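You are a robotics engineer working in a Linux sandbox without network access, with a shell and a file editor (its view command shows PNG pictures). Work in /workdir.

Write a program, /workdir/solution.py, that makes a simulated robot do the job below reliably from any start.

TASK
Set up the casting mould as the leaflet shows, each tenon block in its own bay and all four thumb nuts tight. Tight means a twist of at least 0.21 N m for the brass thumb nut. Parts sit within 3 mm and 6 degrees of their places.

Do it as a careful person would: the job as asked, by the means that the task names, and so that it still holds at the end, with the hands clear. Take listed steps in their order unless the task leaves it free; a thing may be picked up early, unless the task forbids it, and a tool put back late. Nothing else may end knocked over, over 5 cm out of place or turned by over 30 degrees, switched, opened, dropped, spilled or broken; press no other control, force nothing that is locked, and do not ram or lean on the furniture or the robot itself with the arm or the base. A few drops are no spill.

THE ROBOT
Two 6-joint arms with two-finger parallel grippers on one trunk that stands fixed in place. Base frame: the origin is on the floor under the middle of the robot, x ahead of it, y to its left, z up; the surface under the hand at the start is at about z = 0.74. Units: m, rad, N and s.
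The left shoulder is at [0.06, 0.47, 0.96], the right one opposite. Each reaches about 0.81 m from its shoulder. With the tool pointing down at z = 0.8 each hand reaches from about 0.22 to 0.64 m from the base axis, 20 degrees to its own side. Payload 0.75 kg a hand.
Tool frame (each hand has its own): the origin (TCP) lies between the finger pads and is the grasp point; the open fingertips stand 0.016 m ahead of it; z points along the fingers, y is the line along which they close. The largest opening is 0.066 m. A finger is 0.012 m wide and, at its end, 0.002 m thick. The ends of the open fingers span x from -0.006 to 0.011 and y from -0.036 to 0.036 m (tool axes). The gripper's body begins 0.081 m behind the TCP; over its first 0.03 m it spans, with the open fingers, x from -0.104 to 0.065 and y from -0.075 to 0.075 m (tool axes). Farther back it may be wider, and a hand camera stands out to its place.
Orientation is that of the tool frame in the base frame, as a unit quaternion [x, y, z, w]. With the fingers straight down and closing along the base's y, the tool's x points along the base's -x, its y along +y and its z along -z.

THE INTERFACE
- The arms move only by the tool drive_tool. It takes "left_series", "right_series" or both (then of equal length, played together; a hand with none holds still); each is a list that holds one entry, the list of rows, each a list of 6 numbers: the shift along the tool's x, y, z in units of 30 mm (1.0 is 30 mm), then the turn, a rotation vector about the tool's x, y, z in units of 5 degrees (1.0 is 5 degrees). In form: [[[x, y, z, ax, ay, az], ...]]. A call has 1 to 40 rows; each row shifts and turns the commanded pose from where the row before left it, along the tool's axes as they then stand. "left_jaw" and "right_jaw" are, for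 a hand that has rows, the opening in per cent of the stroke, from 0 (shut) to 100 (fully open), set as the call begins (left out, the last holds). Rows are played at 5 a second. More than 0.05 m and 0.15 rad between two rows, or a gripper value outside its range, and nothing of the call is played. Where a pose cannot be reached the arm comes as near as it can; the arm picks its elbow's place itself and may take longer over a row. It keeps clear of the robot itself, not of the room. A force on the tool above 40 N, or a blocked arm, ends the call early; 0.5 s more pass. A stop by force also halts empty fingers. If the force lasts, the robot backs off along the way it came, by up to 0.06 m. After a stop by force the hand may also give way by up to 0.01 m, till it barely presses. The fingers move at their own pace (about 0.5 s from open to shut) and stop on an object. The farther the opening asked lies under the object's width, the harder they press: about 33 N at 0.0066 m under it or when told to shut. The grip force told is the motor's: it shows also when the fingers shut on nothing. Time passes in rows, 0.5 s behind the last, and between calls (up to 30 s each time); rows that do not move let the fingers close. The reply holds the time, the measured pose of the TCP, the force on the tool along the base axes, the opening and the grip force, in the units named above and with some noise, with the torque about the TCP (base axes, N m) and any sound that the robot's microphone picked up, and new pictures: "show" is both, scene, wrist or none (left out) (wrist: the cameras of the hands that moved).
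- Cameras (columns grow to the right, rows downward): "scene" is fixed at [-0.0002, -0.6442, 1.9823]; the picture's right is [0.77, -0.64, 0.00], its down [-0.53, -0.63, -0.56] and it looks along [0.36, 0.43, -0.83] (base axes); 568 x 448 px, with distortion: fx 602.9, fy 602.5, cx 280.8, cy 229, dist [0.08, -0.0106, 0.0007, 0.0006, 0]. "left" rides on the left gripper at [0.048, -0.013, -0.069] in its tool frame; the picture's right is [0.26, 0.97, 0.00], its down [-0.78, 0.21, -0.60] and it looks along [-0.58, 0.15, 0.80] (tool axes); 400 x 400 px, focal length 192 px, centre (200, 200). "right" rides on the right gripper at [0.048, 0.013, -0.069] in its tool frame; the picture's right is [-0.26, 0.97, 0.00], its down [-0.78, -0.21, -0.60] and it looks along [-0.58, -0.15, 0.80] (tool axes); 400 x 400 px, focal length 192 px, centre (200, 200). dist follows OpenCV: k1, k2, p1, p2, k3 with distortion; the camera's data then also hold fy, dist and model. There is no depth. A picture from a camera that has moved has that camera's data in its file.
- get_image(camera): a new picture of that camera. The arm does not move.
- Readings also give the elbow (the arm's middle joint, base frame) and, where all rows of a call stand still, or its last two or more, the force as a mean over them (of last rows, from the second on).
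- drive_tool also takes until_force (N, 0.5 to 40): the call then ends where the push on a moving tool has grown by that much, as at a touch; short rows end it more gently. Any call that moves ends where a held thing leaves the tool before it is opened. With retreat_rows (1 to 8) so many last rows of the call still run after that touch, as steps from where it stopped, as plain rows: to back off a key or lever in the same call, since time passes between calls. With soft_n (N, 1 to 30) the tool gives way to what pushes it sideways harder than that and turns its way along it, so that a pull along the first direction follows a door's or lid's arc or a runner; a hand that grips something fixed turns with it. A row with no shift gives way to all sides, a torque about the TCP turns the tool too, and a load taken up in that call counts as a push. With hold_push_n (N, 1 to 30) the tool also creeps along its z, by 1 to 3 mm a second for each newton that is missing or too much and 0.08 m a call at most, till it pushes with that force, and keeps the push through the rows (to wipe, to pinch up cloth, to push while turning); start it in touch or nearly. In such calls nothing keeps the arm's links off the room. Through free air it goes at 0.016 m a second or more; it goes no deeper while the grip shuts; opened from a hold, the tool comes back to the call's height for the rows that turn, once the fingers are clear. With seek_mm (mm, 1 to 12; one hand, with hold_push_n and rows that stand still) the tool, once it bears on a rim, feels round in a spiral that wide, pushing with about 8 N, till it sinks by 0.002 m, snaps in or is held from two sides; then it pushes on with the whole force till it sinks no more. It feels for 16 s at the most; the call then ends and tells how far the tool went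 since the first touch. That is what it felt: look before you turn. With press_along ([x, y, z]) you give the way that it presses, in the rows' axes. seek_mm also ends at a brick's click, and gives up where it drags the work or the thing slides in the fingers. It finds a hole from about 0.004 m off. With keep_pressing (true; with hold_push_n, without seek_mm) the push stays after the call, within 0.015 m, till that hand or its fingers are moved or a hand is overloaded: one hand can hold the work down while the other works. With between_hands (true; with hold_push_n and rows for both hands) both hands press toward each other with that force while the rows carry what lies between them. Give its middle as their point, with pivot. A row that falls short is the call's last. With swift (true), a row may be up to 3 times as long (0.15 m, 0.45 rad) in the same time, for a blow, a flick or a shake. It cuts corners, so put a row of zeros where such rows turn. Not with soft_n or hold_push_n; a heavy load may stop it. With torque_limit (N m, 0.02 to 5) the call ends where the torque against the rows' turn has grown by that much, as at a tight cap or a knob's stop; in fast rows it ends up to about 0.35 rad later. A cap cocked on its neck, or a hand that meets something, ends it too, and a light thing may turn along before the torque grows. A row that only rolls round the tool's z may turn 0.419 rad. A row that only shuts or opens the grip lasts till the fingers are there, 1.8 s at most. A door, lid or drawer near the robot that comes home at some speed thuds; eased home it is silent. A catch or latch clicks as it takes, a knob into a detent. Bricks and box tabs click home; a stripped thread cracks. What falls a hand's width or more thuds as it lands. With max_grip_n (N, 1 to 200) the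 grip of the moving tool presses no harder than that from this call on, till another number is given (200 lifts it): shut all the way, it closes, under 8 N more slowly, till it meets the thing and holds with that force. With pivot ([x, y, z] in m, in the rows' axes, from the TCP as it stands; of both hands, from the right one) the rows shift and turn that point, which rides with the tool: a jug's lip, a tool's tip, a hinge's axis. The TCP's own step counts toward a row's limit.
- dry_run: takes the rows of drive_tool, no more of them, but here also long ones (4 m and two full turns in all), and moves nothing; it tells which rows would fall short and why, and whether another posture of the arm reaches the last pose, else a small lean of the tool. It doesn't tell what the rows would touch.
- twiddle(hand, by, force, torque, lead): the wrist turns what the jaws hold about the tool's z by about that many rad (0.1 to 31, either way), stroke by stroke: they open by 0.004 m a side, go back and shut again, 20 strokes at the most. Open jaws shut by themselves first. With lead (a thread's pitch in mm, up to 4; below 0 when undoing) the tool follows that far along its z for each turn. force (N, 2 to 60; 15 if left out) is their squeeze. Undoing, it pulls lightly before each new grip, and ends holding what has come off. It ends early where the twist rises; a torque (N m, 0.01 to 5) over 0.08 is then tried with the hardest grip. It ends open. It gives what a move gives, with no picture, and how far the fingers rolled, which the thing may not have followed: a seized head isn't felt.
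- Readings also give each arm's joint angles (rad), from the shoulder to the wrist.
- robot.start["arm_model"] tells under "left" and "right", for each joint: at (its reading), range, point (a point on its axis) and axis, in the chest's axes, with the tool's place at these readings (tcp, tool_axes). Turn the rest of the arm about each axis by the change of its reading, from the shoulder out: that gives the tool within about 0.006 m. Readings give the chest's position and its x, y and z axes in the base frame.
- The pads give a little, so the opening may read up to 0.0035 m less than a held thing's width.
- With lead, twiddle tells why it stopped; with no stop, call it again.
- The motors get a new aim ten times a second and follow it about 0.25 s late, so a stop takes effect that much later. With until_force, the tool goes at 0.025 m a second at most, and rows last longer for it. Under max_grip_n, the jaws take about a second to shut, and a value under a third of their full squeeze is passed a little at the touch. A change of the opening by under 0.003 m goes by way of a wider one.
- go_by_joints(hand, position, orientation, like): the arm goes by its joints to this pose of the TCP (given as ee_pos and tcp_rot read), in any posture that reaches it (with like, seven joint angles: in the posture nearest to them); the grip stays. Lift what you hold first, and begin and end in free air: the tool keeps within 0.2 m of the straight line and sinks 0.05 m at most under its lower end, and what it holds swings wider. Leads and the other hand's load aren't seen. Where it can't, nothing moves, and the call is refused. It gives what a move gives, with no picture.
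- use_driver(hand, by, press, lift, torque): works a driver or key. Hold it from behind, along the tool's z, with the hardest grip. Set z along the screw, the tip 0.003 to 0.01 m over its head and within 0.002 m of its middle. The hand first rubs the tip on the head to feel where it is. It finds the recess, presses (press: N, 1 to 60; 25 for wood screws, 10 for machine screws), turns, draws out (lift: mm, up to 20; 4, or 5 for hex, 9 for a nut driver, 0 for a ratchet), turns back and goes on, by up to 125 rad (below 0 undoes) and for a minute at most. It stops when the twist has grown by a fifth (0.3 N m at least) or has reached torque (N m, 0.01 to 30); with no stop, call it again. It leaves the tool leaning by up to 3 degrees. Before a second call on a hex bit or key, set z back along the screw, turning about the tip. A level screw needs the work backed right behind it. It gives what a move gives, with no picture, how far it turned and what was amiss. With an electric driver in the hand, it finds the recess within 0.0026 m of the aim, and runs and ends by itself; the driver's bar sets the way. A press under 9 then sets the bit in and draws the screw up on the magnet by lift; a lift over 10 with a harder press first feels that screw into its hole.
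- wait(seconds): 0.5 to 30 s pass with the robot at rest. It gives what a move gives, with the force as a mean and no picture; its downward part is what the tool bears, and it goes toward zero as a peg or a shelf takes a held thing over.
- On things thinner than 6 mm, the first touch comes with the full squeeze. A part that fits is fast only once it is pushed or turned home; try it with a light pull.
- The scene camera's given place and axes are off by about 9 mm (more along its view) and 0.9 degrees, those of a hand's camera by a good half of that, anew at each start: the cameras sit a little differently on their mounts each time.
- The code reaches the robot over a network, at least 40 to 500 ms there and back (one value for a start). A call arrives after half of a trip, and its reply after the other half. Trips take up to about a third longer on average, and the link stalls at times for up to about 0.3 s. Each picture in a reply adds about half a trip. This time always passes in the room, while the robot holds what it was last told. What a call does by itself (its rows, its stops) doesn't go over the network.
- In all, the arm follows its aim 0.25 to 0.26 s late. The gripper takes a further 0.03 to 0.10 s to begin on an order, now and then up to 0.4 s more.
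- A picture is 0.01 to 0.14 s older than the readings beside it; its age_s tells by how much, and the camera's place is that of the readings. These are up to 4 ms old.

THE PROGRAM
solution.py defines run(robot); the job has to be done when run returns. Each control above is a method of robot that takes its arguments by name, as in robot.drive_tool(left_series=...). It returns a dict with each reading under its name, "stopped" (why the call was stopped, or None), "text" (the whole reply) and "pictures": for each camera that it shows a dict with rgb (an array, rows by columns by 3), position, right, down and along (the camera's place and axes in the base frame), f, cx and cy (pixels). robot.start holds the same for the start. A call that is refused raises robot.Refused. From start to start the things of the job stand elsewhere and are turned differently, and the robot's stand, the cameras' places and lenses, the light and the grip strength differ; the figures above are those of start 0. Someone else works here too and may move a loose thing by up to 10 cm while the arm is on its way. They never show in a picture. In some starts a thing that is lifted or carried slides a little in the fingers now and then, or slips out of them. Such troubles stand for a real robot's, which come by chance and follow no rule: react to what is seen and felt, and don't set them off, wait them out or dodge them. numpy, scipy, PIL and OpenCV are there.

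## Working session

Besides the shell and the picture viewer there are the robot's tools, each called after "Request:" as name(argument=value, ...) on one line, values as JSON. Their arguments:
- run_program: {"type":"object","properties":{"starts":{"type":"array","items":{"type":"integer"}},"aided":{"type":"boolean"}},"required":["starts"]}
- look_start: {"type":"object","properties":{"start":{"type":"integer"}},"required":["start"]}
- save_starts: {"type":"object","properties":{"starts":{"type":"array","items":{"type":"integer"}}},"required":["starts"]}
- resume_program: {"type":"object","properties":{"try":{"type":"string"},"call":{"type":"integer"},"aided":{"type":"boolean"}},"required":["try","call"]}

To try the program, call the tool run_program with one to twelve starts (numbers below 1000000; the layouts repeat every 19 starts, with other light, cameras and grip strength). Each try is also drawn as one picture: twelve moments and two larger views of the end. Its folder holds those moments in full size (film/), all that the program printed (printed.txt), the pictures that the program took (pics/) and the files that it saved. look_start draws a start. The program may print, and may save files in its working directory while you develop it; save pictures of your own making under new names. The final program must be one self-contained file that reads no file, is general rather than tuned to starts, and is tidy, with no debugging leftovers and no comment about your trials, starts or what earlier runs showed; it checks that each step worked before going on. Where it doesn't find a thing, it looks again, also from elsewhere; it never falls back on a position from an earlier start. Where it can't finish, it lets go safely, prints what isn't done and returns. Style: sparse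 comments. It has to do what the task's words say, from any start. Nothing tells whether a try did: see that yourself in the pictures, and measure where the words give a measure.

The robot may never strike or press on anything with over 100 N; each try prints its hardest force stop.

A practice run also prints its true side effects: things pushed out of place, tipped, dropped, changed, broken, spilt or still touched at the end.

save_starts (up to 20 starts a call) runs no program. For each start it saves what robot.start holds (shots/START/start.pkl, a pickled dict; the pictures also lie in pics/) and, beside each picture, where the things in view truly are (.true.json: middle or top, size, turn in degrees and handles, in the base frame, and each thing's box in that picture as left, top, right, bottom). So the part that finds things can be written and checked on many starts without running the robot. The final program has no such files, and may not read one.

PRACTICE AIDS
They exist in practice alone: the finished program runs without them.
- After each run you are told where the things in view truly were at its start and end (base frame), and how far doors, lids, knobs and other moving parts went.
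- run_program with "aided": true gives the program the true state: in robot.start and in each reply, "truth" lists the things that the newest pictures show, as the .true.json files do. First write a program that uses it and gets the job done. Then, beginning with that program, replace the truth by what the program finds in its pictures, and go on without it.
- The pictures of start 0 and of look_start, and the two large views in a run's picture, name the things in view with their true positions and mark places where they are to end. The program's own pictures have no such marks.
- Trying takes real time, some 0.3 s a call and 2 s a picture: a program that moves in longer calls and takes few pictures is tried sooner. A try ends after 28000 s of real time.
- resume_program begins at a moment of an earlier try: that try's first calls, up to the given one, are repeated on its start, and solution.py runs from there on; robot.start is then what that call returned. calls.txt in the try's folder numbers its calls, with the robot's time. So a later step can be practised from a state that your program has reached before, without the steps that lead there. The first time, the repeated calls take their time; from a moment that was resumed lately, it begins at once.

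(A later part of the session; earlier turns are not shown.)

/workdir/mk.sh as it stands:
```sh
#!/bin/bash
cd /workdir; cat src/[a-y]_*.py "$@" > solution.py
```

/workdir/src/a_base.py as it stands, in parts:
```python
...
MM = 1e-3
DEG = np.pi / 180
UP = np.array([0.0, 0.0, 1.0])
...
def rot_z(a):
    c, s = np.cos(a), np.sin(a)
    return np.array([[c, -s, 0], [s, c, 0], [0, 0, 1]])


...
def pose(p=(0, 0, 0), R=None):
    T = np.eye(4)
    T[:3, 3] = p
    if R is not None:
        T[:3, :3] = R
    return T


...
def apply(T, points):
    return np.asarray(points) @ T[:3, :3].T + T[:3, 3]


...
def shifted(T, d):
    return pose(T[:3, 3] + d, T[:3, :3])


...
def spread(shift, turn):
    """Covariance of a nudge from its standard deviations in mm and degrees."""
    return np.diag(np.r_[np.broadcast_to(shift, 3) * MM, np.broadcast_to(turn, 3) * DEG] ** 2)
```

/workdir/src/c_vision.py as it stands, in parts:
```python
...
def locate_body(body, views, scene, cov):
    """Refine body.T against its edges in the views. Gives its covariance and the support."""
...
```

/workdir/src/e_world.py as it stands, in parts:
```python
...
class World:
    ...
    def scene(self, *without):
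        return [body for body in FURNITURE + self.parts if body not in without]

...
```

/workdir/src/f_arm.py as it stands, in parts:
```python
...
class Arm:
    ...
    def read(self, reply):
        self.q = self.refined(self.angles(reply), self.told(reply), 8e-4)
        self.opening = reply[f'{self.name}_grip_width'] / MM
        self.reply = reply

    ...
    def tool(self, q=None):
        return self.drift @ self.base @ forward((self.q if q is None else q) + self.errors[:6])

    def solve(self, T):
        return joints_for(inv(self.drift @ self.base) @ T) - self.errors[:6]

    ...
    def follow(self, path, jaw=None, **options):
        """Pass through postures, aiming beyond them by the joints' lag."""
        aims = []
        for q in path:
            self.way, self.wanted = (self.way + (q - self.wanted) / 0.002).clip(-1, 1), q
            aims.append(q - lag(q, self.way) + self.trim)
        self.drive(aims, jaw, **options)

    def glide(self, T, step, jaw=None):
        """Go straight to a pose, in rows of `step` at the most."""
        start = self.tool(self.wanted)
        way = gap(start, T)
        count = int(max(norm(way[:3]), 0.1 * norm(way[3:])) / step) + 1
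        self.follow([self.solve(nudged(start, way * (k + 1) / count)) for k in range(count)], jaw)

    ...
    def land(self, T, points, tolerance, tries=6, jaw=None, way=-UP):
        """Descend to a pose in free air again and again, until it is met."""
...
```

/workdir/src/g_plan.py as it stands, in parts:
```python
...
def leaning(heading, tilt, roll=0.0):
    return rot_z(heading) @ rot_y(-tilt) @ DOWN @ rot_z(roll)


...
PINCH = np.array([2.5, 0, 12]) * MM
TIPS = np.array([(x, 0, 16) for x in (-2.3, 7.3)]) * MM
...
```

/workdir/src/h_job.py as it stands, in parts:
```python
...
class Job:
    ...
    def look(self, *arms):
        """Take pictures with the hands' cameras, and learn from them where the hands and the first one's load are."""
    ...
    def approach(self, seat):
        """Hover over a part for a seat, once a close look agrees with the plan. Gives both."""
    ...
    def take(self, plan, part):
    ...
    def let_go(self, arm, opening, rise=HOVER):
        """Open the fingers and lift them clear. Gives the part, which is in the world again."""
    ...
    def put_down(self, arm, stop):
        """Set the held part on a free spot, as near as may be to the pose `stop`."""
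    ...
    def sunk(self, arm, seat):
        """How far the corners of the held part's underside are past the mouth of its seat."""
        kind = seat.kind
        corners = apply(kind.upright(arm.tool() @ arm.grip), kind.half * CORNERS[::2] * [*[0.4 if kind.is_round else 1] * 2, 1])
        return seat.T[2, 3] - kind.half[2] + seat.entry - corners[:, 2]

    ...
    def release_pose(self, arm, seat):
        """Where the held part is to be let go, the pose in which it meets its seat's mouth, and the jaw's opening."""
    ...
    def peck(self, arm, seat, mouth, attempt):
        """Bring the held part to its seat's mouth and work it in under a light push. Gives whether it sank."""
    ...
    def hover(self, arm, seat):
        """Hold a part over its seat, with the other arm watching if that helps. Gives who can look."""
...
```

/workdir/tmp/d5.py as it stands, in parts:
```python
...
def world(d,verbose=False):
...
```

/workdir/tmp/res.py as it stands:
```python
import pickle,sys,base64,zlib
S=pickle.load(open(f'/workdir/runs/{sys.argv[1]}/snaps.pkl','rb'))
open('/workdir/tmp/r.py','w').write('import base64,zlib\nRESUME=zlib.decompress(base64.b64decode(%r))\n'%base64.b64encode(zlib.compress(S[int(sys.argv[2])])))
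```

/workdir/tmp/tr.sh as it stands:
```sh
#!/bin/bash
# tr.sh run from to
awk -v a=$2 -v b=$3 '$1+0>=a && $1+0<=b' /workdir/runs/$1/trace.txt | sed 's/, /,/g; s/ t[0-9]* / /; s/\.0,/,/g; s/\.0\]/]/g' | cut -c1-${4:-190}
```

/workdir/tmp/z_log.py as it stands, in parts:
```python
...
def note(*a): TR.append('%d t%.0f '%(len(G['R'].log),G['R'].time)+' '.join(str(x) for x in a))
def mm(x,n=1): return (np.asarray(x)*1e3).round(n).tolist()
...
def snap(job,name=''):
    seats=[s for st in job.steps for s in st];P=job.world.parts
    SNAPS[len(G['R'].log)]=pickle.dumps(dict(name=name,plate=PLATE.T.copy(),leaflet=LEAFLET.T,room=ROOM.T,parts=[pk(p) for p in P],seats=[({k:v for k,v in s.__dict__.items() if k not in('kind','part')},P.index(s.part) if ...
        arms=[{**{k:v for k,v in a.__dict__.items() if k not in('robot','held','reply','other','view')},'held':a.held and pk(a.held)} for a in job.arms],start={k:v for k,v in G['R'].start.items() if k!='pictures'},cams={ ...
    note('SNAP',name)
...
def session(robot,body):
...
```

```bash
cd /workdir && cat src/g_plan.py
```

```text
# ---------------------------------------------------------------- planning

# The wall on the left and the plate that carries the arms, in the base frame.
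ROOM = Body(Shape().span((0, 1000), (640, 800), (700, 1400), 'none').span((-200, 196), (-700, 700), (700, 846), 'none'))
HANDS = {}
FOREARM_POINTS = np.array(list(itertools.product((-35, 35), (-35, 35), range(0, 301, 50)))) * MM


def hand_at(T, opening):
    key = int(round(opening))
    if key not in HANDS:
        HANDS[key] = hand_points(key)
    return apply(T, HANDS[key])


def leaning(heading, tilt, roll=0.0):
    return rot_z(heading) @ rot_y(-tilt) @ DOWN @ rot_z(roll)


def room_at(arm, q, opening, scene, most=0.03):
    """Clearance of the hand and its load in a posture."""
    T = arm.tool(q)
    points = np.vstack([hand_at(T, opening), apply(arm.links(q)[1], FOREARM_POINTS)])
    if arm.held:
        points = np.vstack([points, apply(T @ arm.grip, np.vstack([arm.held.kind.rim, arm.held.kind.skin]))])
    return clearance(points, scene + [ROOM], most)


def route(arm, start, end, opening, scene, margin=0.025):
    """Postures that lead from one to another clear of everything, or None."""
    ends = [room_at(arm, q, opening, scene) for q in (start, end)]
    places = [arm.tool(q)[:3, 3] for q in (start, end)]

    def is_clear(a, b):
        for q in ramp(a, b, 0.018):
            away = [norm(arm.tool(q)[:3, 3] - place) for place in places]
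            wanted = min(margin, *(room - 3 * MM + 0.15 * d for room, d in zip(ends, away)))
            if room_at(arm, q, opening, scene, wanted + MM) < wanted:
                return False
        return True

    def drawn_in(q, share):
        return np.r_[q[0], q[1:3] + share * (PARKED[1:3] + [0.2, 0.3] - q[1:3]), q[3:]]

    def raised(q, angle):
        return q - [0, angle, 0, 0, 0, 0]

    middle = (start + end) / 2
    ways = [[]] + [[raised(middle, a)] for a in (0.08, 0.2)]
    ways += [[raised(start, a), raised(end, a)] for a in (0.1, 0.2)]
    for share, a in itertools.product((0.25, 0.5, 1.0), (0.0, 0.15)):
        ways += [[drawn_in(raised(q, a), share) for q in vias] for vias in ([middle], [start, end])]
        ways += [[raised(start, 0.15), drawn_in(start, share), drawn_in(end, share), raised(end, 0.15)]] * (a > 0)
    for vias in ways:
        stations = [start] + vias + [end]
        if all(is_clear(a, b) for a, b in zip(stations, stations[1:])):
            return stations[1:]
    return None


def in_sight(arm, q, sights, scene):
    """The share of some points that the hand's camera would see from a posture."""
    camera = arm.camera(q)[0]
    local = apply(inv(camera), sights)
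    framed = (np.abs(local[:, 0]) < 0.8 * local[:, 2]) & (np.abs(local[:, 1] + 0.4 * local[:, 2]) < 0.48 * local[:, 2])
    return np.mean(framed & (cast(scene, camera[:3, 3], sights - camera[:3, 3])[0] > 1 - 0.012 / local[:, 2]))


def viewpoint(arm, sights, distances, scene, swing=0.0, tilt=10 * DEG, rolls=(0.0,), across=np.zeros(3)):
    """A posture from which the hand's camera sees some points, looking across a direction if it can, or None."""
    target, camera = np.mean(sights, 0), nudged(arm.mount, arm.errors[12:])
    toward = target - arm.base[:3, 3]
    swings, tilts, rolls, distances = np.array(list(itertools.product(
        np.arange(-90, 91, 15) * DEG, np.arange(-30, 61, 10) * DEG, rolls, distances))).T
    R = np.array([leaning(np.arctan2(toward[1], toward[0]) + a, b, c) for a, b, c in zip(swings, tilts, rolls)])
    spots = apply(camera, distances[:, None] * unit(np.array([0, -0.3, 1])))
    poses = poses_of(target - np.einsum('nij,nj->ni', R, spots), R)
    q = arm.solve(poses)
    cost = strain(q) + 2 * (swings - swing) ** 2 + 2 * (tilts - tilt) ** 2 + 0.3 * rolls ** 2 + 12 * (distances - distances.min())
    cost += 5 * (unit(target - (poses @ camera)[:, :3, 3]) @ across) ** 2
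    best = (np.inf, None)
    for k in np.argsort(cost)[:250]:
        if cost[k] >= best[0]:
            break
        if room_at(arm, q[k], 66, scene) > 0.028:
            seen = in_sight(arm, q[k], sights, scene)
            if seen and cost[k] + 5 * (1 - seen) < best[0]:
                best = (cost[k] + 5 * (1 - seen), q[k])
    return best[1]


PINCH = np.array([2.5, 0, 12]) * MM
TIPS = np.array([(x, 0, 16) for x in (-2.3, 7.3)]) * MM
BULK = hand_points(10)[ConvexHull(hand_points(10)).vertices]
SKEWS = list(itertools.product((0, -7, 7), repeat=2))
HOVER = 0.045


class Grasps:
    """The ways to hold a kind of part: the tool's poses in the part's frame, the widths in mm, and costs."""

    def __init__(self, kind):
        rows = []
        for axis, along, across in self.pinches(kind):
            long, short = (k for k in range(3) if k != axis)
            closing, step = np.eye(3)[axis], 5 if kind.is_round else 10
            for sign, angle in itertools.product((1,) if kind.is_round else (1, -1), np.arange(0, 360, step) * DEG):
                ahead = rot(closing * angle) @ np.eye(3)[short]
                R = np.column_stack([np.cross(sign * closing, ahead), sign * closing, ahead])
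                for u, w in itertools.product(along, across):
                    point = (u * np.eye(3)[long] + w * np.eye(3)[short]) * MM
                    if kind is NUT or w * ahead[short] <= 0 and (kind not in BLOCKS or u * ahead[long] <= 0):
                        shallow = abs(w) * MM / kind.half[short]
                        cost = 0.35 * (u / (12 if kind in BLOCKS else 30)) ** 2 + 0.5 * shallow ** 2
                        rows.append((pose(point - R @ PINCH, R), 2 * kind.half[axis] / MM, cost))
        self.tools, self.widths, self.costs = (np.array(column) for column in zip(*rows))

    @staticmethod
    def pinches(kind):
        """For each axis that the fingers may close along: where they may pinch, along and across the part (mm)."""
        def both(*values):
            return sorted({sign * value for value in values for sign in (1, -1)})

        if kind in BLOCKS:
            return [(0, both(0, 7), both(0, 7)), (1, both(0, 10), both(0, 7)), (2, both(0, 10), both(0, 7))]
        return {END_WALL: [(1, both(0, 8, 39, 47, 54), both(8, 15))],
                BAY_WALL: [(1, both(0, 12, 24, 36, 46, 55, 63), both(7, 14))],
                BAR: [(1, both(0, 15, 30, 45, 60), both(0, 1.5, 3))],
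                WASHER: [(1, [0], both(0, 1.5, 3))],
                NUT: [(1, [0], [2, 4])]}[kind]


GRASPS = {kind: Grasps(kind) for kind in KINDS}


def spun(kind, T):
    return [T @ pose(R=rot_z(a * DEG)) for a in range(0, 360, 10 if kind.is_round else 360)]


def hand_room(T, opening, scene, most):
    """Clearance of the hand, where the bulk behind the fingers needs four times as much as they do."""
    points = hand_at(np.eye(4), opening)
    near = points[:, 2] > -0.035
    points = apply(T, points)
    room = clearance(points[near], scene, most)
    return min(room, clearance(points[~near], scene, 4 * most) / 4) if room > -3 * MM else room


class Site:
    """Poses that a part may have, and what it costs each arm to be there with each grasp."""

    def __init__(self, arms, kind, poses, surcharges, scene, gaps, rise, margin, tools=None, skews=SKEWS[:1]):
        self.kind, self.scene, self.gaps, self.margin, self.known = kind, scene + [ROOM], gaps, margin, {}
        self.widths = GRASPS[kind].widths
        self.tools = GRASPS[kind].tools if tools is None else tools
        twists = np.array([pose(PINCH) @ pose(R=rot(np.array([a, 0, b]) * DEG)) @ pose(-PINCH) for a, b in skews])
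        self.poses, self.twists = np.repeat(poses, len(skews), 0), np.tile(twists, (len(poses), 1, 1))
        surcharges = np.add.outer(surcharges * np.ones(len(poses)), 0.15 * norm(skews, axis=1)).ravel()
        self.cost = np.full((len(arms), len(self.poses), len(self.tools)), np.inf, np.float32)
        for k, (where, twist) in enumerate(zip(self.poses, self.twists)):
            T = where @ self.tools @ twist
            bottom = where[2, 3] - kind.depth(where[:3, :3])
            lean = np.arccos(-T[:, 2, 2].clip(-1, 1))
            fine = (lean < 66 * DEG) & ((T[:, 2, :3] @ TIPS.T).min(1) + T[:, 2, 3] > bottom - (tools is not None))
            fine &= (T[:, 2, :3] @ BULK.T).min(1) + T[:, 2, 3] > TABLE_Z
            low, high = T[fine], T[fine] + pose(rise * UP) - np.eye(4)
            for a, arm in enumerate(arms):
                self.cost[a, k, fine] = (np.maximum(strain(arm.solve(low)), strain(arm.solve(high)))
                                         + 0.6 * lean[fine] ** 2 + surcharges[k])

    def tool(self, k, n):
        return self.poses[k] @ self.tools[n] @ self.twists[k]

    def allows(self, k, n, width=None):
        """The widest opening that leaves the hand room, or 0; then that grasp is struck off."""
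        if (k, n) not in self.known:
            T, width, scene = self.tool(k, n), width or self.widths[n], self.scene + [Body(self.kind.shape, self.poses[k])]
            margin = self.margin
            openings = [min(width + 2 * g, 66) for g in self.gaps] * int(hand_room(T, width, self.scene, margin) >= margin)
            self.known[k, n] = next((o for o in openings if hand_room(T, o, scene, margin) >= margin), 0)
            if not self.known[k, n]:
                self.cost[:, k, n] = np.inf
        return self.known[k, n]

    def best(self, a, n, width=None):
        """The cheapest pose that an arm can serve with a grasp, or None."""
        while np.isfinite(self.cost[a, :, n].min()):
            k = self.cost[a, :, n].argmin()
            if self.allows(k, n, width):
                return k
        return None


def seat_site(arms, seat, scene, margin, tools=None):
    """The poses in which a part may be let go: in its seat, or far enough in to slide the rest of the way."""
    kind, poses, surcharges = seat.kind, [], []
    ways = {BAY_WALL: [(0, 0), (6, 0), (14, 0), (24, 0), (31, 4), (31, -4), (34, 6), (34, -6), (36, 8), (36, -8)],
            BAR: [(0, 0), (3, 0), (8, 0)], WASHER: [(0, 0), (2, 0), (6, 0)], NUT: [(seat.entry / MM, 0)]}
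    for drop, tilt in ways.get(kind, [(0, 0)]):
        middle = pose(((seat.entry + drop * MM) / 2 - kind.half[2]) * UP)
        T = seat.T @ middle @ pose(R=rot_x(tilt * DEG)) @ inv(middle) @ pose(drop * MM * UP)
        alike = [same for turn in kind.turns for same in spun(kind, T @ turn)]
        poses, surcharges = poses + alike, surcharges + [(drop / 16 + abs(tilt) / 8) * (kind is not NUT)] * len(alike)
    return Site(arms, kind, poses, np.array(surcharges), scene, (6, 4, 2.5), 0.03, margin, tools)


def staging_site(arms, kind, scene, margin, tools=None):
    """Free, level places where a part can be put down to be taken anew."""
    rests = [turn[:3, :3] for turn in kind.turns]
    if kind in BLOCKS:
        rests = [rot_x(a * DEG) for a in range(0, 360, 90)]
    elif kind is NUT:
        rests += [rot_y(np.pi / 2), rot_y(-np.pi / 2)]
    options = [(R, 2.0 * (kind.is_round and abs(R[2, 2]) < 0.5), kind.depth(R)) for R in rests]
    if tools is not None:
        options += [(R, 6.0, kind.depth(R)) for R in (leaning(0, tilt * DEG) @ tools[0, :3, :3].T for tilt in (0, 25))]
        options = [(R, cost, max(depth, margin + MM - (apply(tools[0], TIPS) @ R[2]).min())) for R, cost, depth in options]
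    spots = [(x, y) for y in (-40, 40, -120, 120, -200, 200, -290, 290) for x in (-185, -225)]
    spots += [(x, y) for y in (-290, 250) for x in (-50, 40)]
    poses, surcharges, used = [], [], []
    for spot in np.array(spots) * MM:
        level = level_under(np.r_[spot, 0.2], FURNITURE)
        if len(used) > 6 or any(norm(spot - other) < 0.06 for other in used):
            continue
        for yaw, (R, cost, depth) in itertools.product(range(0, 360, 30), options):
            T = pose((*spot, level + depth), rot_z(yaw * DEG) @ R)
            outline = apply(T, kind.rim)
            outline[:, 2] = level + 0.008
            if outline[:, 0].min() > -0.29 and clearance(outline, [body for body in scene if body is not TABLE], 0.02) > (
                    0.018 if level < -MM else 0.007) and clearance(outline, [b for b in scene if isinstance(b, Part)]) > 0.02:
                poses, surcharges = poses + [T], surcharges + [cost]
        used += [spot] * any(np.allclose(T[:2, 3], spot) for T in poses)
    return Site(arms, kind, np.reshape(poses, (-1, 4, 4)), np.array(surcharges), scene, (8, 5), HOVER, margin, tools)


class Plan:
    """The first leg of a part's way to its seat: who takes it how, and where it is put down if not in its seat."""

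    def __init__(self, cost, arm, tool, width, opening, direct=False, stop=None):
        self.cost, self.arm, self.tool, self.width, self.opening = cost, arm, tool, width, opening
        self.direct, self.stop = direct, stop


def direct_plan(arms, source, target, costs):
    total = source.cost.min(1) + 1.5 * target.cost.min(1) + costs
    while np.isfinite(total.min()):
        a, n = np.unravel_index(total.argmin(), total.shape)
        k = source.best(a, n) if target.best(a, n) is not None else None
        cost = source.cost[a, :, n].min() + 1.5 * target.cost[a, :, n].min() + costs[n]
        if k is not None and cost <= total[a, n]:
            return Plan(cost, arms[a], source.tool(k, n), source.widths[n], source.allows(k, n), True)
        total[a, n] = cost if k is not None else np.inf
    return None


def staged_plan(arms, source, staging, target, costs, stops):
    """The cheapest way to the seat with so many stops on the table."""
    for site in (source, target):
        for a, n in np.argwhere(np.isfinite(site.cost.min(1))):
            site.best(a, n)
    while len(staging.poses):
        holding, resting = [1.5 * target.cost.min(1) + costs], []
        for _ in range(stops):
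            resting.append((staging.cost + holding[-1][:, None]).min((0, 2)) + 2.0)
            holding.append((staging.cost + resting[-1][:, None]).min(1) + 0.5 * costs)
        total = source.cost.min(1) + holding.pop()
        if not np.isfinite(total.min()):
            break
        first = a, n = np.unravel_index(total.argmin(), total.shape)
        visits = []
        while resting:
            k = (staging.cost[a, :, n] + resting.pop()).argmin()
            visits.append((k, n))
            a, n = np.unravel_index((staging.cost[:, k] + holding.pop()).argmin(), total.shape)
            visits.append((k, n))
        if all([staging.allows(*visit) for visit in visits]):
            (a, n), k = first, source.best(*first)
            return Plan(total.min(), arms[a], source.tool(k, n), source.widths[n], source.allows(k, n),
                        stop=staging.poses[visits[0][0]])
    return None


def awkward_plan(arms, part, scene):
    """A shallow or askew hold on a part that no regular grasp reaches, to carry it to a better place."""
    kind, plans = part.kind, []
    arm = min(arms, key=lambda arm: norm(arm.base[:3, 3] - part.T[:3, 3]))
    outward = part.T[:3, 3] - arm.base[:3, 3]
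    pad = np.array([(x, 0, z) for x in np.linspace(-2, 7, 5) for z in (15.5, 13, 10, 7)]) * MM

    def hold(x, axis):
        R = rot_z(x[0]) @ rot_x(x[1]) @ leaning(0, x[2], np.pi * (x[6] > 0))
        closing = R[:, 1] @ part.T[:3, :3]
        normal = unit(closing * [1, 1, 0]) if kind.is_round else np.eye(3)[axis]
        T = pose(apply(part.T, x[3:6] - normal * (x[3:6] @ normal)) - R @ PINCH, R)
        skew, width = np.arccos(min(abs(closing @ normal), 1)), 2 * kind.half[axis] / MM
        return T, skew, width, min(width + 9 + 40 * skew, 66)

    def merit(x, axis):
        T, skew, _, opening = hold(x, axis)
        q, inside = arm.solve(T), kind.half - np.abs(apply(inv(part.T) @ T, pad))
        if kind.is_round:
            inside[:, 0] = 7.5 * MM - norm(kind.half[:2] - inside[:, :2], axis=1)
        bite = inside[:, [0, 2] if kind.is_round else np.arange(3) != axis].min(1).max() / MM
        beyond = np.maximum(q - UPPER, LOWER - q) + 0.015
        flaws = 200 * beyond.clip(0).sum() + 2 * max(3.5 - bite, 0) + 30 * max(skew - 0.45, 0)
        value = 0.3 * min(bite, 6) - 3 * skew - 20 * norm(x[3:6]) - flaws
        if flaws > 8:
            return value - 8
        return value + min(hand_room(T, opening, scene + [ROOM, part], 2 * MM), hand_room(T, opening - 8, scene, 2 * MM)) / MM

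    for axis in [1] if kind.is_round else [k for k in range(3) if kind.half[k] < 0.025 and abs(part.T[2, k]) < 0.7]:
        for _ in range(2):
            x, value = climb(lambda swarm: np.array([merit(x, axis) for x in swarm]),
                             (np.arctan2(outward[1], outward[0]), 0, 0.55, *(0.6 * kind.half * part.T[2, :3]), -0.7),
                             np.array([0.7, 0.2, 0.25, *(0.45 * kind.half), 1]), 300, 8)
            T, _, width, opening = hold(x, axis)
            if value > -2 and np.isfinite(strain(arm.solve(T))):
                plans.append(Plan(20 - value, arm, T, width, opening))
    return min(plans, key=lambda plan: plan.cost, default=None)


def plan_for(arms, part, seat, scene, quick=False):
    """How to begin bringing a part to its seat, or None. A dear direct way is weighed against ways with stops."""
    kind, costs = part.kind, GRASPS[part.kind].costs
    for margin in (1.4 * MM, 0.6 * MM):
        source = Site(arms, kind, spun(kind, part.T), 0, scene, (9, 6, 4), HOVER, margin, skews=SKEWS)
        target = seat_site(arms, seat, scene, margin)
        plans = [direct_plan(arms, source, target, costs)]
        if quick:
            return plans[0]
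        if plans[0] is None or plans[0].cost > 4:
            staging = staging_site(arms, kind, scene, margin)
            for stops in (1, 2, 3):
                if stops == 1 or not any(plans):
                    plans.append(staged_plan(arms, source, staging, target, costs, stops))
        if any(plans):
            return min(filter(None, plans), key=lambda plan: plan.cost)
    return awkward_plan(arms, part, scene)
```

```bash
cd /workdir && cat src/d_parts.py
```

```text
# ---------------------------------------------------------------- the mould and its parts
# The working frame has its origin on the tray under the middle of the base plate as it first lies, with its axes.

TABLE_Z, TRAY_HEIGHT = -12 * MM, 0.752
PLATE_TOP, RECESS_FLOOR, WALL_TOP, STUD_TOP = 22, 17, 64, 100
STUDS = [(x, y) for x in (96, -96) for y in (42, -42)]
SLOTS = (69, 23, -23, -69)
RACK_Y, BAY_RACK, END_RACK, BAR_RACK = 255, (-98, -53, -8, 37), (86, 133), (-149, -205)
LEAFLET_LEAN = rot_y(30 * DEG)


def furniture():
    plate = Shape().span((-112, 112), (-108, 108), (0, PLATE_TOP), 'plate')
    for y in (-83, 83):
        plate.recess((0, y), PLATE_TOP, (167.2, 17.2))
    for x in (-46, 0, 46):
        plate.recess((x, 47), PLATE_TOP, (34, 47))
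    studs = [Shape().cylinder(xy, (PLATE_TOP, PLATE_TOP + 4), 15.5, 'steel', 0.4)
             .cylinder(xy, (PLATE_TOP, 76), 7.4, 'shank', 1, (0, 1))
             .cylinder(xy, (76, STUD_TOP - 0.5), 7.4, 'steel', 1, (0, 1)) for xy in STUDS]
    tray = Shape().span((-125, 165.3), (-380, 380), (-12, 0), 'tray')
    tray.span((156.7, 165.3), (-380, 380), (0, 20.2), 'tray')
    clips, rails = Shape(), Shape()
    for x, thickness in [(x, 10) for x in BAY_RACK] + [(x, 16) for x in END_RACK]:
        for side, along in itertools.product((-1, 1), (-55, 55)):
            clips.box((x + side * (thickness / 2 + 3.5), RACK_Y + along, 5), (5, 16, 10), 'tray', 0)
    for x in (-45, 75):
        rails.span((x - 6, x + 6), (-222, -132), (0, 10), 'tray', 0)
    leaflet = Shape().box(LEAFLET_LEAN @ [1, 0, 149], (2, 421, 298), 'paper', 1, LEAFLET_LEAN)
    leaflet.box(LEAFLET_LEAN @ [22, 0, 160], (40, 410, 240), 'paper', 0, LEAFLET_LEAN)
    leaflet.span((5, 190), (-210, 210), (-5, -1), 'paper', 0)
    table = Shape().span((-420, 400), (-740, 600), (-60, -12), 'table', 0)
    mould = np.eye(4)
    return [Body(shape) for shape in (table, tray, leaflet, clips, rails)] + [Body(shape, mould) for shape in [plate] + studs]


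FURNITURE = furniture()
TABLE, TRAY, LEAFLET, CLIPS, RAILS, PLATE, *STUD_BODIES = FURNITURE
LEAFLET.T = pose((0.2, 0, -7 * MM))
LANDMARKS = [TRAY, PLATE] + STUD_BODIES


class Kind:
    """A sort of part. Its x is the long side and its z points up in the mould; sizes are in mm.

    `turns` leave it looking the same, `rests` are the other ways in which it can lie, and a round part has a
    `profile` of radius and height, from the top down."""

    def __init__(self, name, count, hue, size, shape, turns, rests, profile=None):
        self.name, self.count, self.hue, self.shape, self.is_round = name, count, hue, shape, profile is not None
        self.half = np.array(size) * MM / 2
        self.quarter = np.sort(self.half)[1:].prod()
        self.turns, self.rests = [pose(R=R) for R in turns], [np.eye(3)] + rests
        if self.is_round:
            profile = np.array(profile) * MM
            self.skin, self.normals, self.areas = self.round_skin(profile)
            self.rim = np.array([(r * np.cos(a), r * np.sin(a), z) for a in np.arange(0, 360, 15) * DEG for r, z in profile])
        else:
            self.skin, self.normals, self.areas = self.box_skin()
            self.rim = self.half * np.vstack([np.linspace(CORNERS[i], CORNERS[j], 3 + 20 * (i ^ j == 4))
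                                              for i, j in BOX_EDGES])

    def box_skin(self):
        counts = np.round(self.half / (3 * MM)).astype(int).clip(3, 14)
        ticks = [(np.arange(n) + 0.5) / n * 2 - 1 for n in counts]
        rows = []
        for axis, side in itertools.product(range(3), (-1, 1)):
            grid = list(itertools.product(*[[side] if k == axis else ticks[k] for k in range(3)]))
            area = 4 * self.half.prod() / self.half[axis] / len(grid)
            rows += [(self.half * g, side * np.eye(3)[axis], area) for g in grid]
        return [np.array(column) for column in zip(*rows)]

    @staticmethod
    def round_skin(profile):
        line, rows = np.vstack([(0, profile[0, 1]), profile, (0, profile[-1, 1])]), []
        for start, step in zip(line, np.diff(line, axis=0)):
            for share, a in itertools.product((0.3, 0.8) if step[0] > 0 else (0.22, 0.72), np.arange(16) * np.pi / 8):
                (r, z), out, (dr, dz) = start + share * step, np.array([np.cos(a), np.sin(a), 0]), unit(step)
                rows.append((r * out + z * UP, dr * UP - dz * out, np.pi * r * norm(step) / 16))
        return [np.array(column) for column in zip(*rows)]

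    def upright(self, T):
        """The equivalent pose whose z points most nearly up."""
        return max((T @ turn for turn in self.turns), key=lambda U: U[2, 2] + 1e-6 * np.trace(U[:3, :3].T @ T[:3, :3]))

    def nearest(self, T, to):
        """The equivalent pose that is turned least from another."""
        T = max((T @ turn for turn in self.turns), key=lambda U: (U[:3, :3] * to[:3, :3]).sum(0)[2 * self.is_round:].sum())
        if self.is_round:
            between = T[:3, :3].T @ to[:3, :3]
            T = T @ pose(R=rot_z(np.arctan2(between[1, 0] - between[0, 1], between[0, 0] + between[1, 1])))
        return T

    def depth(self, R):
        """How far the part reaches below its middle."""
        return -(R[..., 2, :] @ self.rim.T).min(-1)


def kinds():
    flips, side = [np.eye(3), rot_x(np.pi), rot_y(np.pi), rot_z(np.pi)], rot_x(np.pi / 2)
    blocks = [Kind(f'{colour} tenon block', 1, colour, (45, 32, 32), Shape(3.4).box((0, 0, 0), (43.8, 30.8, 30.8), colour),
                   flips, [rot_y(np.pi / 2)]) for colour in ('red', 'green', 'blue')]
    end = Shape().span((-83, 83), (-8, 1.6), (-23, 23), 'yellow')
    cuts = [83] + [x + side * 5.5 for x in SLOTS for side in (1, -1)] + [-83]
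    for ends in zip(cuts[::2], cuts[1::2]):
        end.span(ends, (1.6, 8), (-23, 23), 'yellow')
    bar = Shape().box((0, 0, 0), (220, 24, 12), 'alu').hole((96, 0), (-6, 6), 8.8).hole((-96, 0), (-6, 6), 8.8)
    washer = Shape().cylinder((0, 0), (-4.5, 4.5), 22, 'red').hole((0, 0), (-4.5, 4.5), 9)
    nut = Shape().cylinder((0, 0), (-2, 8), 30, 'brass').cylinder((0, 0), (-8, -2), 15, 'brass').hole((0, 0), (-8, 8), 8.5)
    return blocks + [
        Kind('end wall', 2, 'gold', (166, 16, 46), end, flips[::2], [side, side.T]),
        Kind('bay wall', 4, 'pale', (161, 10, 42), Shape().box((0, 0, 0), (161, 10, 42), 'white'), flips, [side]),
        Kind('clamp bar', 2, 'pale', (220, 24, 12), bar, flips, [side]),
        Kind('washer', 4, 'red', (22, 22, 9), washer, flips[:2], [side], [(11, 4.5), (11, -4.5)]),
        Kind('thumb nut', 4, 'gold', (30, 30, 16), nut, flips[:1], [side, flips[1], rot_x(39 * DEG)],
             [(15, 8), (15, -2), (7.5, -8)])]


KINDS = kinds()
*BLOCKS, END_WALL, BAY_WALL, BAR, WASHER, NUT = KINDS


class Part(Body):
    def __init__(self, kind, T):
        super().__init__(kind.shape, T)
        self.kind, self.views, self.fit, self.racked, self.seat = kind, [], 0.0, False, None


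def placed(x, y, z, yaw=0):
    return pose(np.array([x, y, z]) * MM, rot_z(yaw * DEG))


class Seat:
    """A part's place in the mould. `entry` is how far above it the part first meets its hole, slot or stud."""

    def __init__(self, kind, place, entry):
        self.kind, self.place, self.entry, self.part = kind, place, entry * MM, None

    @property
    def T(self):
        return PLATE.T @ self.place

    def __str__(self):
        return '{} at ({:.0f}, {:.0f}) mm on the plate'.format(self.kind.name, *self.place[:2, 3] / MM)


def leaflet_steps():
    sunk = PLATE_TOP - RECESS_FLOOR
    return [
        [Seat(kind, placed(x, 47, RECESS_FLOOR + 16, 90), sunk) for kind, x in zip(BLOCKS[::-1], (46, 0, -46))],
        [Seat(END_WALL, placed(0, y, RECESS_FLOOR + 23, yaw), sunk) for y, yaw in ((-83, 0), (83, 180))],
        [Seat(BAY_WALL, placed(x, 0, PLATE_TOP + 21, 90), RECESS_FLOOR + 46 - PLATE_TOP) for x in SLOTS],
        [Seat(BAR, placed(0, y, WALL_TOP + 6), STUD_TOP - WALL_TOP) for y in (42, -42)],
        [Seat(WASHER, placed(x, y, WALL_TOP + 16.5), STUD_TOP - WALL_TOP - 12) for x, y in STUDS],
        [Seat(NUT, placed(x, y, WALL_TOP + 29), STUD_TOP - WALL_TOP - 21) for x, y in STUDS]]


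RACKED = ([(BAY_WALL, placed(x, RACK_Y, 21, 90)) for x in BAY_RACK]
          + [(END_WALL, placed(x, RACK_Y, 23, 90)) for x in END_RACK]
          + [(BAR, placed(15, y, 16)) for y in BAR_RACK])


# The hand behind its fingers: rail, camera, camera housing and wrist, each with its spans in x, y, z and a pitch (mm).
HAND_BOXES = (((-20, 25), (-76, 76), (-111, -81), 11), ((25, 66), (-24, 24), (-91, -69), 7),
              ((-106, -55), (-30, 30), (-150, -97), 17), ((-55, 36), (-36, 36), (-240, -111), 24))
LINK = Shape().span((-50, 50), (-50, 50), (-40, 340), 'black', 0)


def finger_sections(opening):
    """Cross-sections of the finger on the +y side, from its tip back: z, half width, inner y, outer y (mm)."""
    return np.array([(16, 4.8, 0, 2), (-26, 16, 2, 21), (-48, 28, 4, 26), (-81, 22, 6, 26)]) + [0, 0, opening / 2, opening / 2]


def hand_points(opening):
    """Points all over the hand, in the tool frame, for an opening in mm."""
    sections, points = finger_sections(opening), []
    for z in np.r_[16:-10:-2.5, -10:-82:-6]:
        half, inner, outer = (np.interp(-z, -sections[:, 0], column) for column in sections.T[1:])
        across = np.linspace(-half, half, 5)
        ring = [(x, y) for x in across for y in (inner, outer)] + [(x, (inner + outer) / 2) for x in (-half, half)]
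        points += [(2.5 + x, side * y, z) for x, y in ring for side in (-1, 1)]
    for x, y, z, pitch in HAND_BOXES:
        ticks = [np.linspace(*ends, int((ends[1] - ends[0]) / pitch) + 2) for ends in (x, y, z)]
        points += [p for p in itertools.product(*ticks) if p[0] in x or p[1] in y or p[2] in z]
    return np.array(points) * MM


def fingers(opening):
    """The fingers as they hide things from the hand's camera."""
    shape, sections = Shape(), finger_sections(opening)
    for side, k in itertools.product((-1, 1), range(3)):
        shape.hull([(2.5 + x, side * y, z) for z, half, inner, outer in sections[k:k + 2]
                    for x in (-half, half) for y in (inner - 0.3, outer)], 'black')
    return shape
```

```bash
cd /workdir && python3 tmp/res.py 021_start1 613 && cat > tmp/n1.py <<'E'
def about(axis,angle,T,down=0): return pose(axis-down*UP,rot_z(angle))@pose(-axis)@T
def say(arm,tag):
    r=arm.reply;n=arm.name
    note('NUT',tag,'tool',mm(apply(arm.tool(),PINCH)),'F',r[n+'_wrist_force'],'M',r[n+'_torque'],'w',r[n+'_grip_width'],r.get(n+'_grip_force'),[l for l in r['text'].split('\n') if not l.startswith(('left_','right_','time','chest'))])
def body(job):
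    seat=job.seats[-1]
    while True:
        plan,part=job.approach(seat);job.take(plan,part)
        if plan.direct: break
        job.put_down(plan.arm,plan.stop)
    arm=plan.arm
    eyes=job.hover(arm,seat);job.look(*eyes)
    goal,mouth,opening=job.release_pose(arm,seat)
    snap(job,'hover')
    job.peck(arm,seat,mouth,0);say(arm,'pecked')
    job.look(*eyes);note('  sunk',mm(job.sunk(arm,seat)),mm(seat.T[:3,3]))
    snap(job,'pecked')
    T=arm.tool(arm.wanted);axis=(arm.tool()@arm.grip)[:3,3]
    for a0,a1 in ((0,40),(40,-50)):
        arm.follow([arm.solve(about(axis,a*DEG,T)) for a in np.linspace(a0,a1,int(abs(a1-a0)/6))[1:]]);say(arm,'turned')
        job.look(*eyes);note('  sunk',mm(job.sunk(arm,seat)))
    T=arm.tool(arm.wanted)
    arm.glide(shifted(T,0.014*UP),3*MM);say(arm,'pulled')
    job.look(*eyes);note('  sunk',mm(job.sunk(arm,seat)))
def run(robot): session(robot,body)
E
./mk.sh tmp/z_log.py tmp/r.py tmp/n1.py
```

```text
(no output)
```

Request:
resume_program(try="021_start1", call=613)

```text
start 1: the program ran to its end; ended at 1153 s after 29 calls; force stops 0; side effects: mould nut is still touched; picture: runs/022_start1/film.png
truly, at the start (base frame, m): red tenon block middle [0.307, -0.15, 0.756], turned -5.0 degrees; green tenon block middle [0.391, -0.24, 0.768], turned 58.0 degrees; blue tenon block middle [0.521, -0.268, 0.768], turned -22.0 degrees; yellow end wall middle [0.581, 0.277, 0.775], turned -90.0 degrees; yellow end wall middle [0.628, 0.277, 0.775], turned -90.0 degrees; white bay wall middle [0.397, 0.277, 0.773], turned -90.0 degrees; white bay wall middle [0.442, 0.277, 0.773], turned -90.0 degrees; white bay wall middle [0.487, 0.277, 0.773], turned -90.0 degrees; white bay wall middle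 [0.532, 0.277, 0.773], turned -90.0 degrees; aluminium clamp bar middle [0.51, -0.127, 0.768], turned -90.0 degrees; aluminium clamp bar middle [0.51, -0.183, 0.768], turned -90.0 degrees; thick red washer middle [0.409, -0.327, 0.756], turned -58.0 degrees; thick red washer middle [0.497, -0.409, 0.744], turned 18.0 degrees; thick red washer middle [0.466, -0.333, 0.756], turned 65.0 degrees; thick red washer middle [0.425, -0.438, 0.744], turned -112.0 degrees; brass thumb nut middle [0.343, -0.377, 0.748], turned -104.0 degrees
truly, at the end (base frame, m): red tenon block middle [0.446, 0.065, 0.785], turned 91.0 degrees; green tenon block middle [0.491, 0.066, 0.785], turned -89.0 degrees; blue tenon block middle [0.537, 0.067, 0.785], turned 91.0 degrees; yellow end wall middle [0.494, -0.064, 0.792], turned -179.0 degrees; yellow end wall middle [0.491, 0.103, 0.792], turned 1.0 degrees; white bay wall middle [0.423, 0.018, 0.795], turned -89.0 degrees; white bay wall middle [0.561, 0.02, 0.795], turned 91.0 degrees; white bay wall middle [0.469, 0.018, 0.795], turned -89.0 degrees; white bay wall middle [0.515, 0.019, 0.795], turned -89.0 degrees; aluminium clamp bar middle [0.491, 0.062, 0.822], turned -89.0 degrees; aluminium clamp bar middle [0.493, -0.022, 0.822], turned -89.0 degrees; thick red washer middle [0.395, 0.06, 0.833], turned 54.0 degrees; thick red washer middle [0.589, -0.02, 0.833], turned 114.0 degrees; thick red washer middle [0.587, 0.063, 0.833], turned 30.0 degrees; thick red washer middle [0.397, -0.024, 0.833], turned -55.0 degrees; brass thumb nut middle [0.343, -0.377, 0.748], turned -104.0 degrees
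seated 15 troubles 0 cpu 4
```

```bash
cd /workdir; tmp/tr.sh 022_start1 0 100 330; cat runs/022_start1/printed.txt | tail -5; ls runs/022_start1
```

```text
0 plan thumb nut [155,-423,-4] tilt0 right c0.1 lean5 [0,-0,2] direct
2  look#0 cam [0.4] dr [0.3] pl [-0.6,-0.3,0.2]
2  confirm True fit0.60 [0.2,0.4,-0.2][-0,0,0]
6  land [5,2.2,2.7,2.5]
10  look#1 cam [0.43] dr [0.3] pl [-0.6,-0.3,0.2] held[0.65,0.65,0.66][0.73,0.73,0.74] [-1.7,-0.3,-0.4][-0,0,0] at [157.5,-422.1,42] w28.3
10  taken [-1,-0.3,-0.1][-0,0.3,0]
12  watch 2 [-183,141,229]
14  look#2 cam [0.49,0.41] dr [0.4,0.3] pl [-0.1,0.7,0.5] held[0.54,0.53,0.53][0.61,0.6,0.6] [0.9,0.2,1.5][-0.1,0.3,0] at [-100.4,-42.6,123.3] w28.3
14 SNAP hover
17  land [1.8,1.9,1.1]
18   peck 0 [-0.8,-1.1,-6.5][0.3,-0.5,-0.3]
18 NUT pecked tool [-96.8,-43.4,104.7] F [1.2,1.2,-0.2] M [0.11,-0.02,0.01] w 0.0283 32.8 ["right joints allow a turn about the tool's z of: [2.967,-2.967]"]
20  look#4 cam [0.46,0.42] dr [0.5,0.3] pl [-0.2,0.3,0.5] held[0.55,0.55,0.55][0.62,0.63,0.62] [-0.2,0,0.4][0,0.2,-0] at [-96.2,-42.9,101] w28.3
20   sunk [7.1,7,7,7] [-95.8,-42.6,93]
20 SNAP pecked
21 NUT turned tool [-96.1,-43.9,105.7] F [-7.4,-8.3,-0.1] M [0.13,-0.24,0.01] w 0.0283 33.3 ["right joints allow a turn about the tool's z of: [3.665,-2.269]"]
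23  look#6 cam [0.62,0.42] dr [0.7,0.3] pl [-0.4,0.3,0.5] held[0.55,0.55,0.55][0.62,0.62,0.62] [0.1,0.1,-0.2][-0,-0.4,0] at [-96.2,-43,102.2] w28.3
23   sunk [5.9,5.8,5.9,5.8]
24 NUT turned tool [-97,-44.5,103.3] F [-12.5,-19.7,-2.3] M [0.58,-0.11,0.08] w 0.0283 33.0 ["right joints allow a turn about the tool's z of: [2.094,-4.014]"]
26  look#8 cam [0.39,0.43] dr [0.5,0.3] pl [-1.1,-0.5,0.9] held[0.57,0.57,0.59][0.64,0.64,0.66] [-0.4,-0.3,0.3][-0,0.6,0] at [-96.4,-44.5,100.1] w28.3
26   sunk [7.9,8,7.8,8]
27 NUT pulled tool [-98.2,-46.9,104.1] F [2.9,0.3,-19.8] M [0.48,-0.17,-0.03] w 0.0283 32.6 ["right joints allow a turn about the tool's z of: [2.094,-3.84]"]
29  look#10 cam [0.38,0.41] dr [0.9,0.5] pl [-2.3,-2.2,1.4] held[0.56,0.56,0.58][0.63,0.63,0.65] [-0,-0,0.1][-0,-0.1,0] at [-97.1,-47.1,100.2] w28.3
29   sunk [7.8,8,7.6,7.8]
seated 15 troubles 0 cpu 4
calls.txt
film
film.png
log.pkl
pics
printed.txt
snaps.pkl
solution.py
trace.txt
```

```bash
cd /workdir && head -5 runs/022_start1/calls.txt | cut -c1-150; cat > tmp/n1.py <<'E'
def about(axis,angle,T,down=0): return pose(axis-down*UP,rot_z(angle))@pose(-axis)@T
def say(arm,tag):
    r=arm.reply;n=arm.name
    note('NUT',tag,'tool',mm(apply(arm.tool(),PINCH)),'F',r[n+'_wrist_force'],'M',r[n+'_torque'],'w',r[n+'_grip_width'],r.get(n+'_grip_force'),r['stopped'],[l for l in r['text'].split('\n') if not l.startswith(('left','right','time','chest'))])
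def height(job,part,eyes):
    V=job.look(*eyes);locate_body(part,V,job.world.scene(),spread((0.3,0.3,2.5),0.3));note('  nut at',mm(part.T[:3,3]))
def body(job):
    seat=job.seats[-1]
    plan,part=job.approach(seat);job.take(plan,part)
    arm=plan.arm
    eyes=job.hover(arm,seat);job.look(*eyes)
    goal,mouth,opening=job.release_pose(arm,seat)
    job.peck(arm,seat,mouth,0);say(arm,'pecked')
    job.look(*eyes);note('  sunk',mm(job.sunk(arm,seat)),mm(seat.T[:3,3]))
    job.let_go(arm,45,0.0);part.T=seat.T.copy();part.T[2,3]=0.102
    height(job,part,eyes)
    R=arm.tool()[:3,:3];R=leaning(np.arctan2(-R[1,0],-R[0,0]),0)
    T=pose(part.T[:3,3]+(2+12)*MM*UP,R)
    arm.land(T,TIPS,1*MM,3,40);say(arm,'landed')
    snap(job,'on')
    for k in range(9):
        arm.read(job.robot.twiddle(hand=arm.name,by=6.28,force=15,lead=1.5,torque=0.25));say(arm,'twiddle')
        if k==0: note(arm.reply['text'].replace('\n',' | '))
        height(job,part,eyes)
def run(robot): session(robot,body)
E
./mk.sh tmp/z_log.py tmp/r.py tmp/n1.py
```

```text
1 1.9 s go_by_joints
2 3.7 s go_by_joints
3 3.9 s get_image
4 6.3 s drive_tool
5 6.5 s get_image
```

Request:
resume_program(try="021_start1", call=613)

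```text
start 1: the program ran to its end; ended at 1276 s after 53 calls; force stops 0; side effects: none; picture: runs/023_start1/film.png
truly, at the start (base frame, m): red tenon block middle [0.307, -0.15, 0.756], turned -5.0 degrees; green tenon block middle [0.391, -0.24, 0.768], turned 58.0 degrees; blue tenon block middle [0.521, -0.268, 0.768], turned -22.0 degrees; yellow end wall middle [0.581, 0.277, 0.775], turned -90.0 degrees; yellow end wall middle [0.628, 0.277, 0.775], turned -90.0 degrees; white bay wall middle [0.397, 0.277, 0.773], turned -90.0 degrees; white bay wall middle [0.442, 0.277, 0.773], turned -90.0 degrees; white bay wall middle [0.487, 0.277, 0.773], turned -90.0 degrees; white bay wall middle [0.532, 0.277, 0.773], turned -90.0 degrees; aluminium clamp bar middle [0.51, -0.127, 0.768], turned -90.0 degrees; aluminium clamp bar middle [0.51, -0.183, 0.768], turned -90.0 degrees; thick red washer middle [0.409, -0.327, 0.756], turned -58.0 degrees; thick red washer middle [0.497, -0.409, 0.744], turned 18.0 degrees; thick red washer middle [0.466, -0.333, 0.756], turned 65.0 degrees; thick red washer middle [0.425, -0.438, 0.744], turned -112.0 degrees; brass thumb nut middle [0.343, -0.377, 0.748], turned -104.0 degrees
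truly, at the end (base frame, m): red tenon block middle [0.448, 0.068, 0.785], turned 90.0 degrees; green tenon block middle [0.494, 0.068, 0.785], turned -90.0 degrees; blue tenon block middle [0.539, 0.069, 0.785], turned 90.0 degrees; yellow end wall middle [0.494, -0.061, 0.792], turned -180.0 degrees; yellow end wall middle [0.494, 0.105, 0.792], turned 0.0 degrees; white bay wall middle [0.425, 0.021, 0.795], turned -90.0 degrees; white bay wall middle [0.563, 0.022, 0.795], turned 90.0 degrees; white bay wall middle [0.471, 0.021, 0.795], turned -90.0 degrees; white bay wall middle [0.517, 0.021, 0.795], turned -90.0 degrees; aluminium clamp bar middle [0.494, 0.064, 0.822], turned -90.0 degrees; aluminium clamp bar middle [0.494, -0.019, 0.822], turned -90.0 degrees; thick red washer middle [0.398, 0.064, 0.832], turned 53.0 degrees; thick red washer middle [0.59, -0.019, 0.832], turned 113.0 degrees; thick red washer middle [0.59, 0.064, 0.832], turned 31.0 degrees; thick red washer middle [0.399, -0.02, 0.832], turned -56.0 degrees; brass thumb nut middle [0.343, -0.377, 0.748], turned -104.0 degrees
seated 15 troubles 0 cpu 5
```

```bash
cd /workdir; tmp/tr.sh 023_start1 17 100 420 | grep -v look#; cat runs/023_start1/printed.txt | tail -5
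```

```text
17  land [3.3,1]
18   peck 0 [-0.9,-1.1,-5.4][0.2,-0.2,-0.3]
18 NUT pecked tool [-95.9,-42.3,104.4] F [-4.6,-7.7,-1.2] M [0.28,-0.15,-0.04] w 0.0283 33.0 None []
20   sunk [5.5,5.5,5.5,5.5] [-95.9,-42.6,93]
25   nut at [-95.6,-42.4,100.4]
26  land [0.7]
26 NUT landed tool [-97.6,-43.9,103.3] F [2.8,3.2,5.4] M [-0.19,0.25,-0.03] w 0.0404 0.0 None []
26 SNAP on
27 NUT twiddle tool [-95.7,-41.1,91.6] F [-4.9,-6.8,0.5] M [0.14,-0.25,0.03] w 0.0653 0.0 None ['fingers rolled: 3.072','strokes: 5']
27 time: 1211.0 | left_ee_pos: [0.3526,0.0847,0.9612] | left_tcp_rot: [0.542,0.764,-0.204,0.284] | left_wrist_force: [1.4,0,-0.5] | left_mean force: [0.69,-0.77,-0.47] | left_torque: [0.01,-0.03,-0.02] | left_grip_width: 0.0654 | left_grip_force: 0.0 | left_joint angles: [0.808,0.122,0,1.93,0.607,0.501,-0.878] | left_elbow: [0.1235,0.4012,1.2528] | right_ee_pos: [0.3991,-0.0247,0.8556] | right_tcp_rot: [0.874,0.485,-
29   nut at [-96,-42.8,100.2]
30 NUT twiddle tool [-94.9,-41.5,133.5] F [-8,-11.8,-5.5] M [0.22,-0.26,0.02] w 0.066 0.1 the force on the tool changed by as much as was asked; the commanded pose is now the measured one ['stopped: the force on the tool changed by as much as was asked; the commanded pose is now the measured one','fingers rolled: 0.908','strokes: 1']
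32   nut at [-96,-43.1,99.4]
33 NUT twiddle tool [-94.1,-41.1,135.2] F [10.3,12.7,2] M [-0.11,-0.01,0] w 0.0001 13.9 the jaws are shut,and hold nothing ['fingers rolled: 0.0','strokes: 0','stopped: the jaws are shut,and hold nothing']
35   nut at [-96.1,-43.3,99.5]
36 NUT twiddle tool [-94,-41.6,135.2] F [7.8,10.7,1.3] M [-0.09,-0.06,0.02] w 0.0001 14.4 the jaws are shut,and hold nothing ['fingers rolled: 0.0','strokes: 0','stopped: the jaws are shut,and hold nothing']
38   nut at [-96.2,-43.2,99.4]
39 NUT twiddle tool [-94.2,-41.7,135.3] F [7.6,8.5,0.8] M [-0.07,-0.03,-0.02] w 0.0001 14.5 the jaws are shut,and hold nothing ['fingers rolled: 0.0','strokes: 0','stopped: the jaws are shut,and hold nothing']
41   nut at [-96.2,-43.3,99.4]
42 NUT twiddle tool [-94.3,-41.8,135.3] F [5.5,8.3,1] M [-0.09,-0.01,-0.01] w 0.0001 13.4 the jaws are shut,and hold nothing ['fingers rolled: 0.0','strokes: 0','stopped: the jaws are shut,and hold nothing']
44   nut at [-96.2,-43.3,99.4]
45 NUT twiddle tool [-94.1,-41.9,135.5] F [1.6,2,-0.3] M [-0.11,0.01,-0.01] w 0.0001 14.0 the jaws are shut,and hold nothing ['fingers rolled: 0.0','strokes: 0','stopped: the jaws are shut,and hold nothing']
47   nut at [-96.2,-43.3,99.4]
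48 NUT twiddle tool [-94.1,-41.8,135.7] F [1.8,2.4,0.4] M [-0.08,-0.03,0] w 0.0001 13.6 the jaws are shut,and hold nothing ['fingers rolled: 0.0','strokes: 0','stopped: the jaws are shut,and hold nothing']
50   nut at [-96.2,-43.2,99.4]
51 NUT twiddle tool [-93.8,-41.8,135.7] F [-0.9,-1.1,-2.3] M [0.04,-0.13,-0.01] w 0.0001 13.4 the jaws are shut,and hold nothing ['fingers rolled: 0.0','strokes: 0','stopped: the jaws are shut,and hold nothing']
53   nut at [-96.2,-43.1,99.4]
seated 15 troubles 0 cpu 5
```

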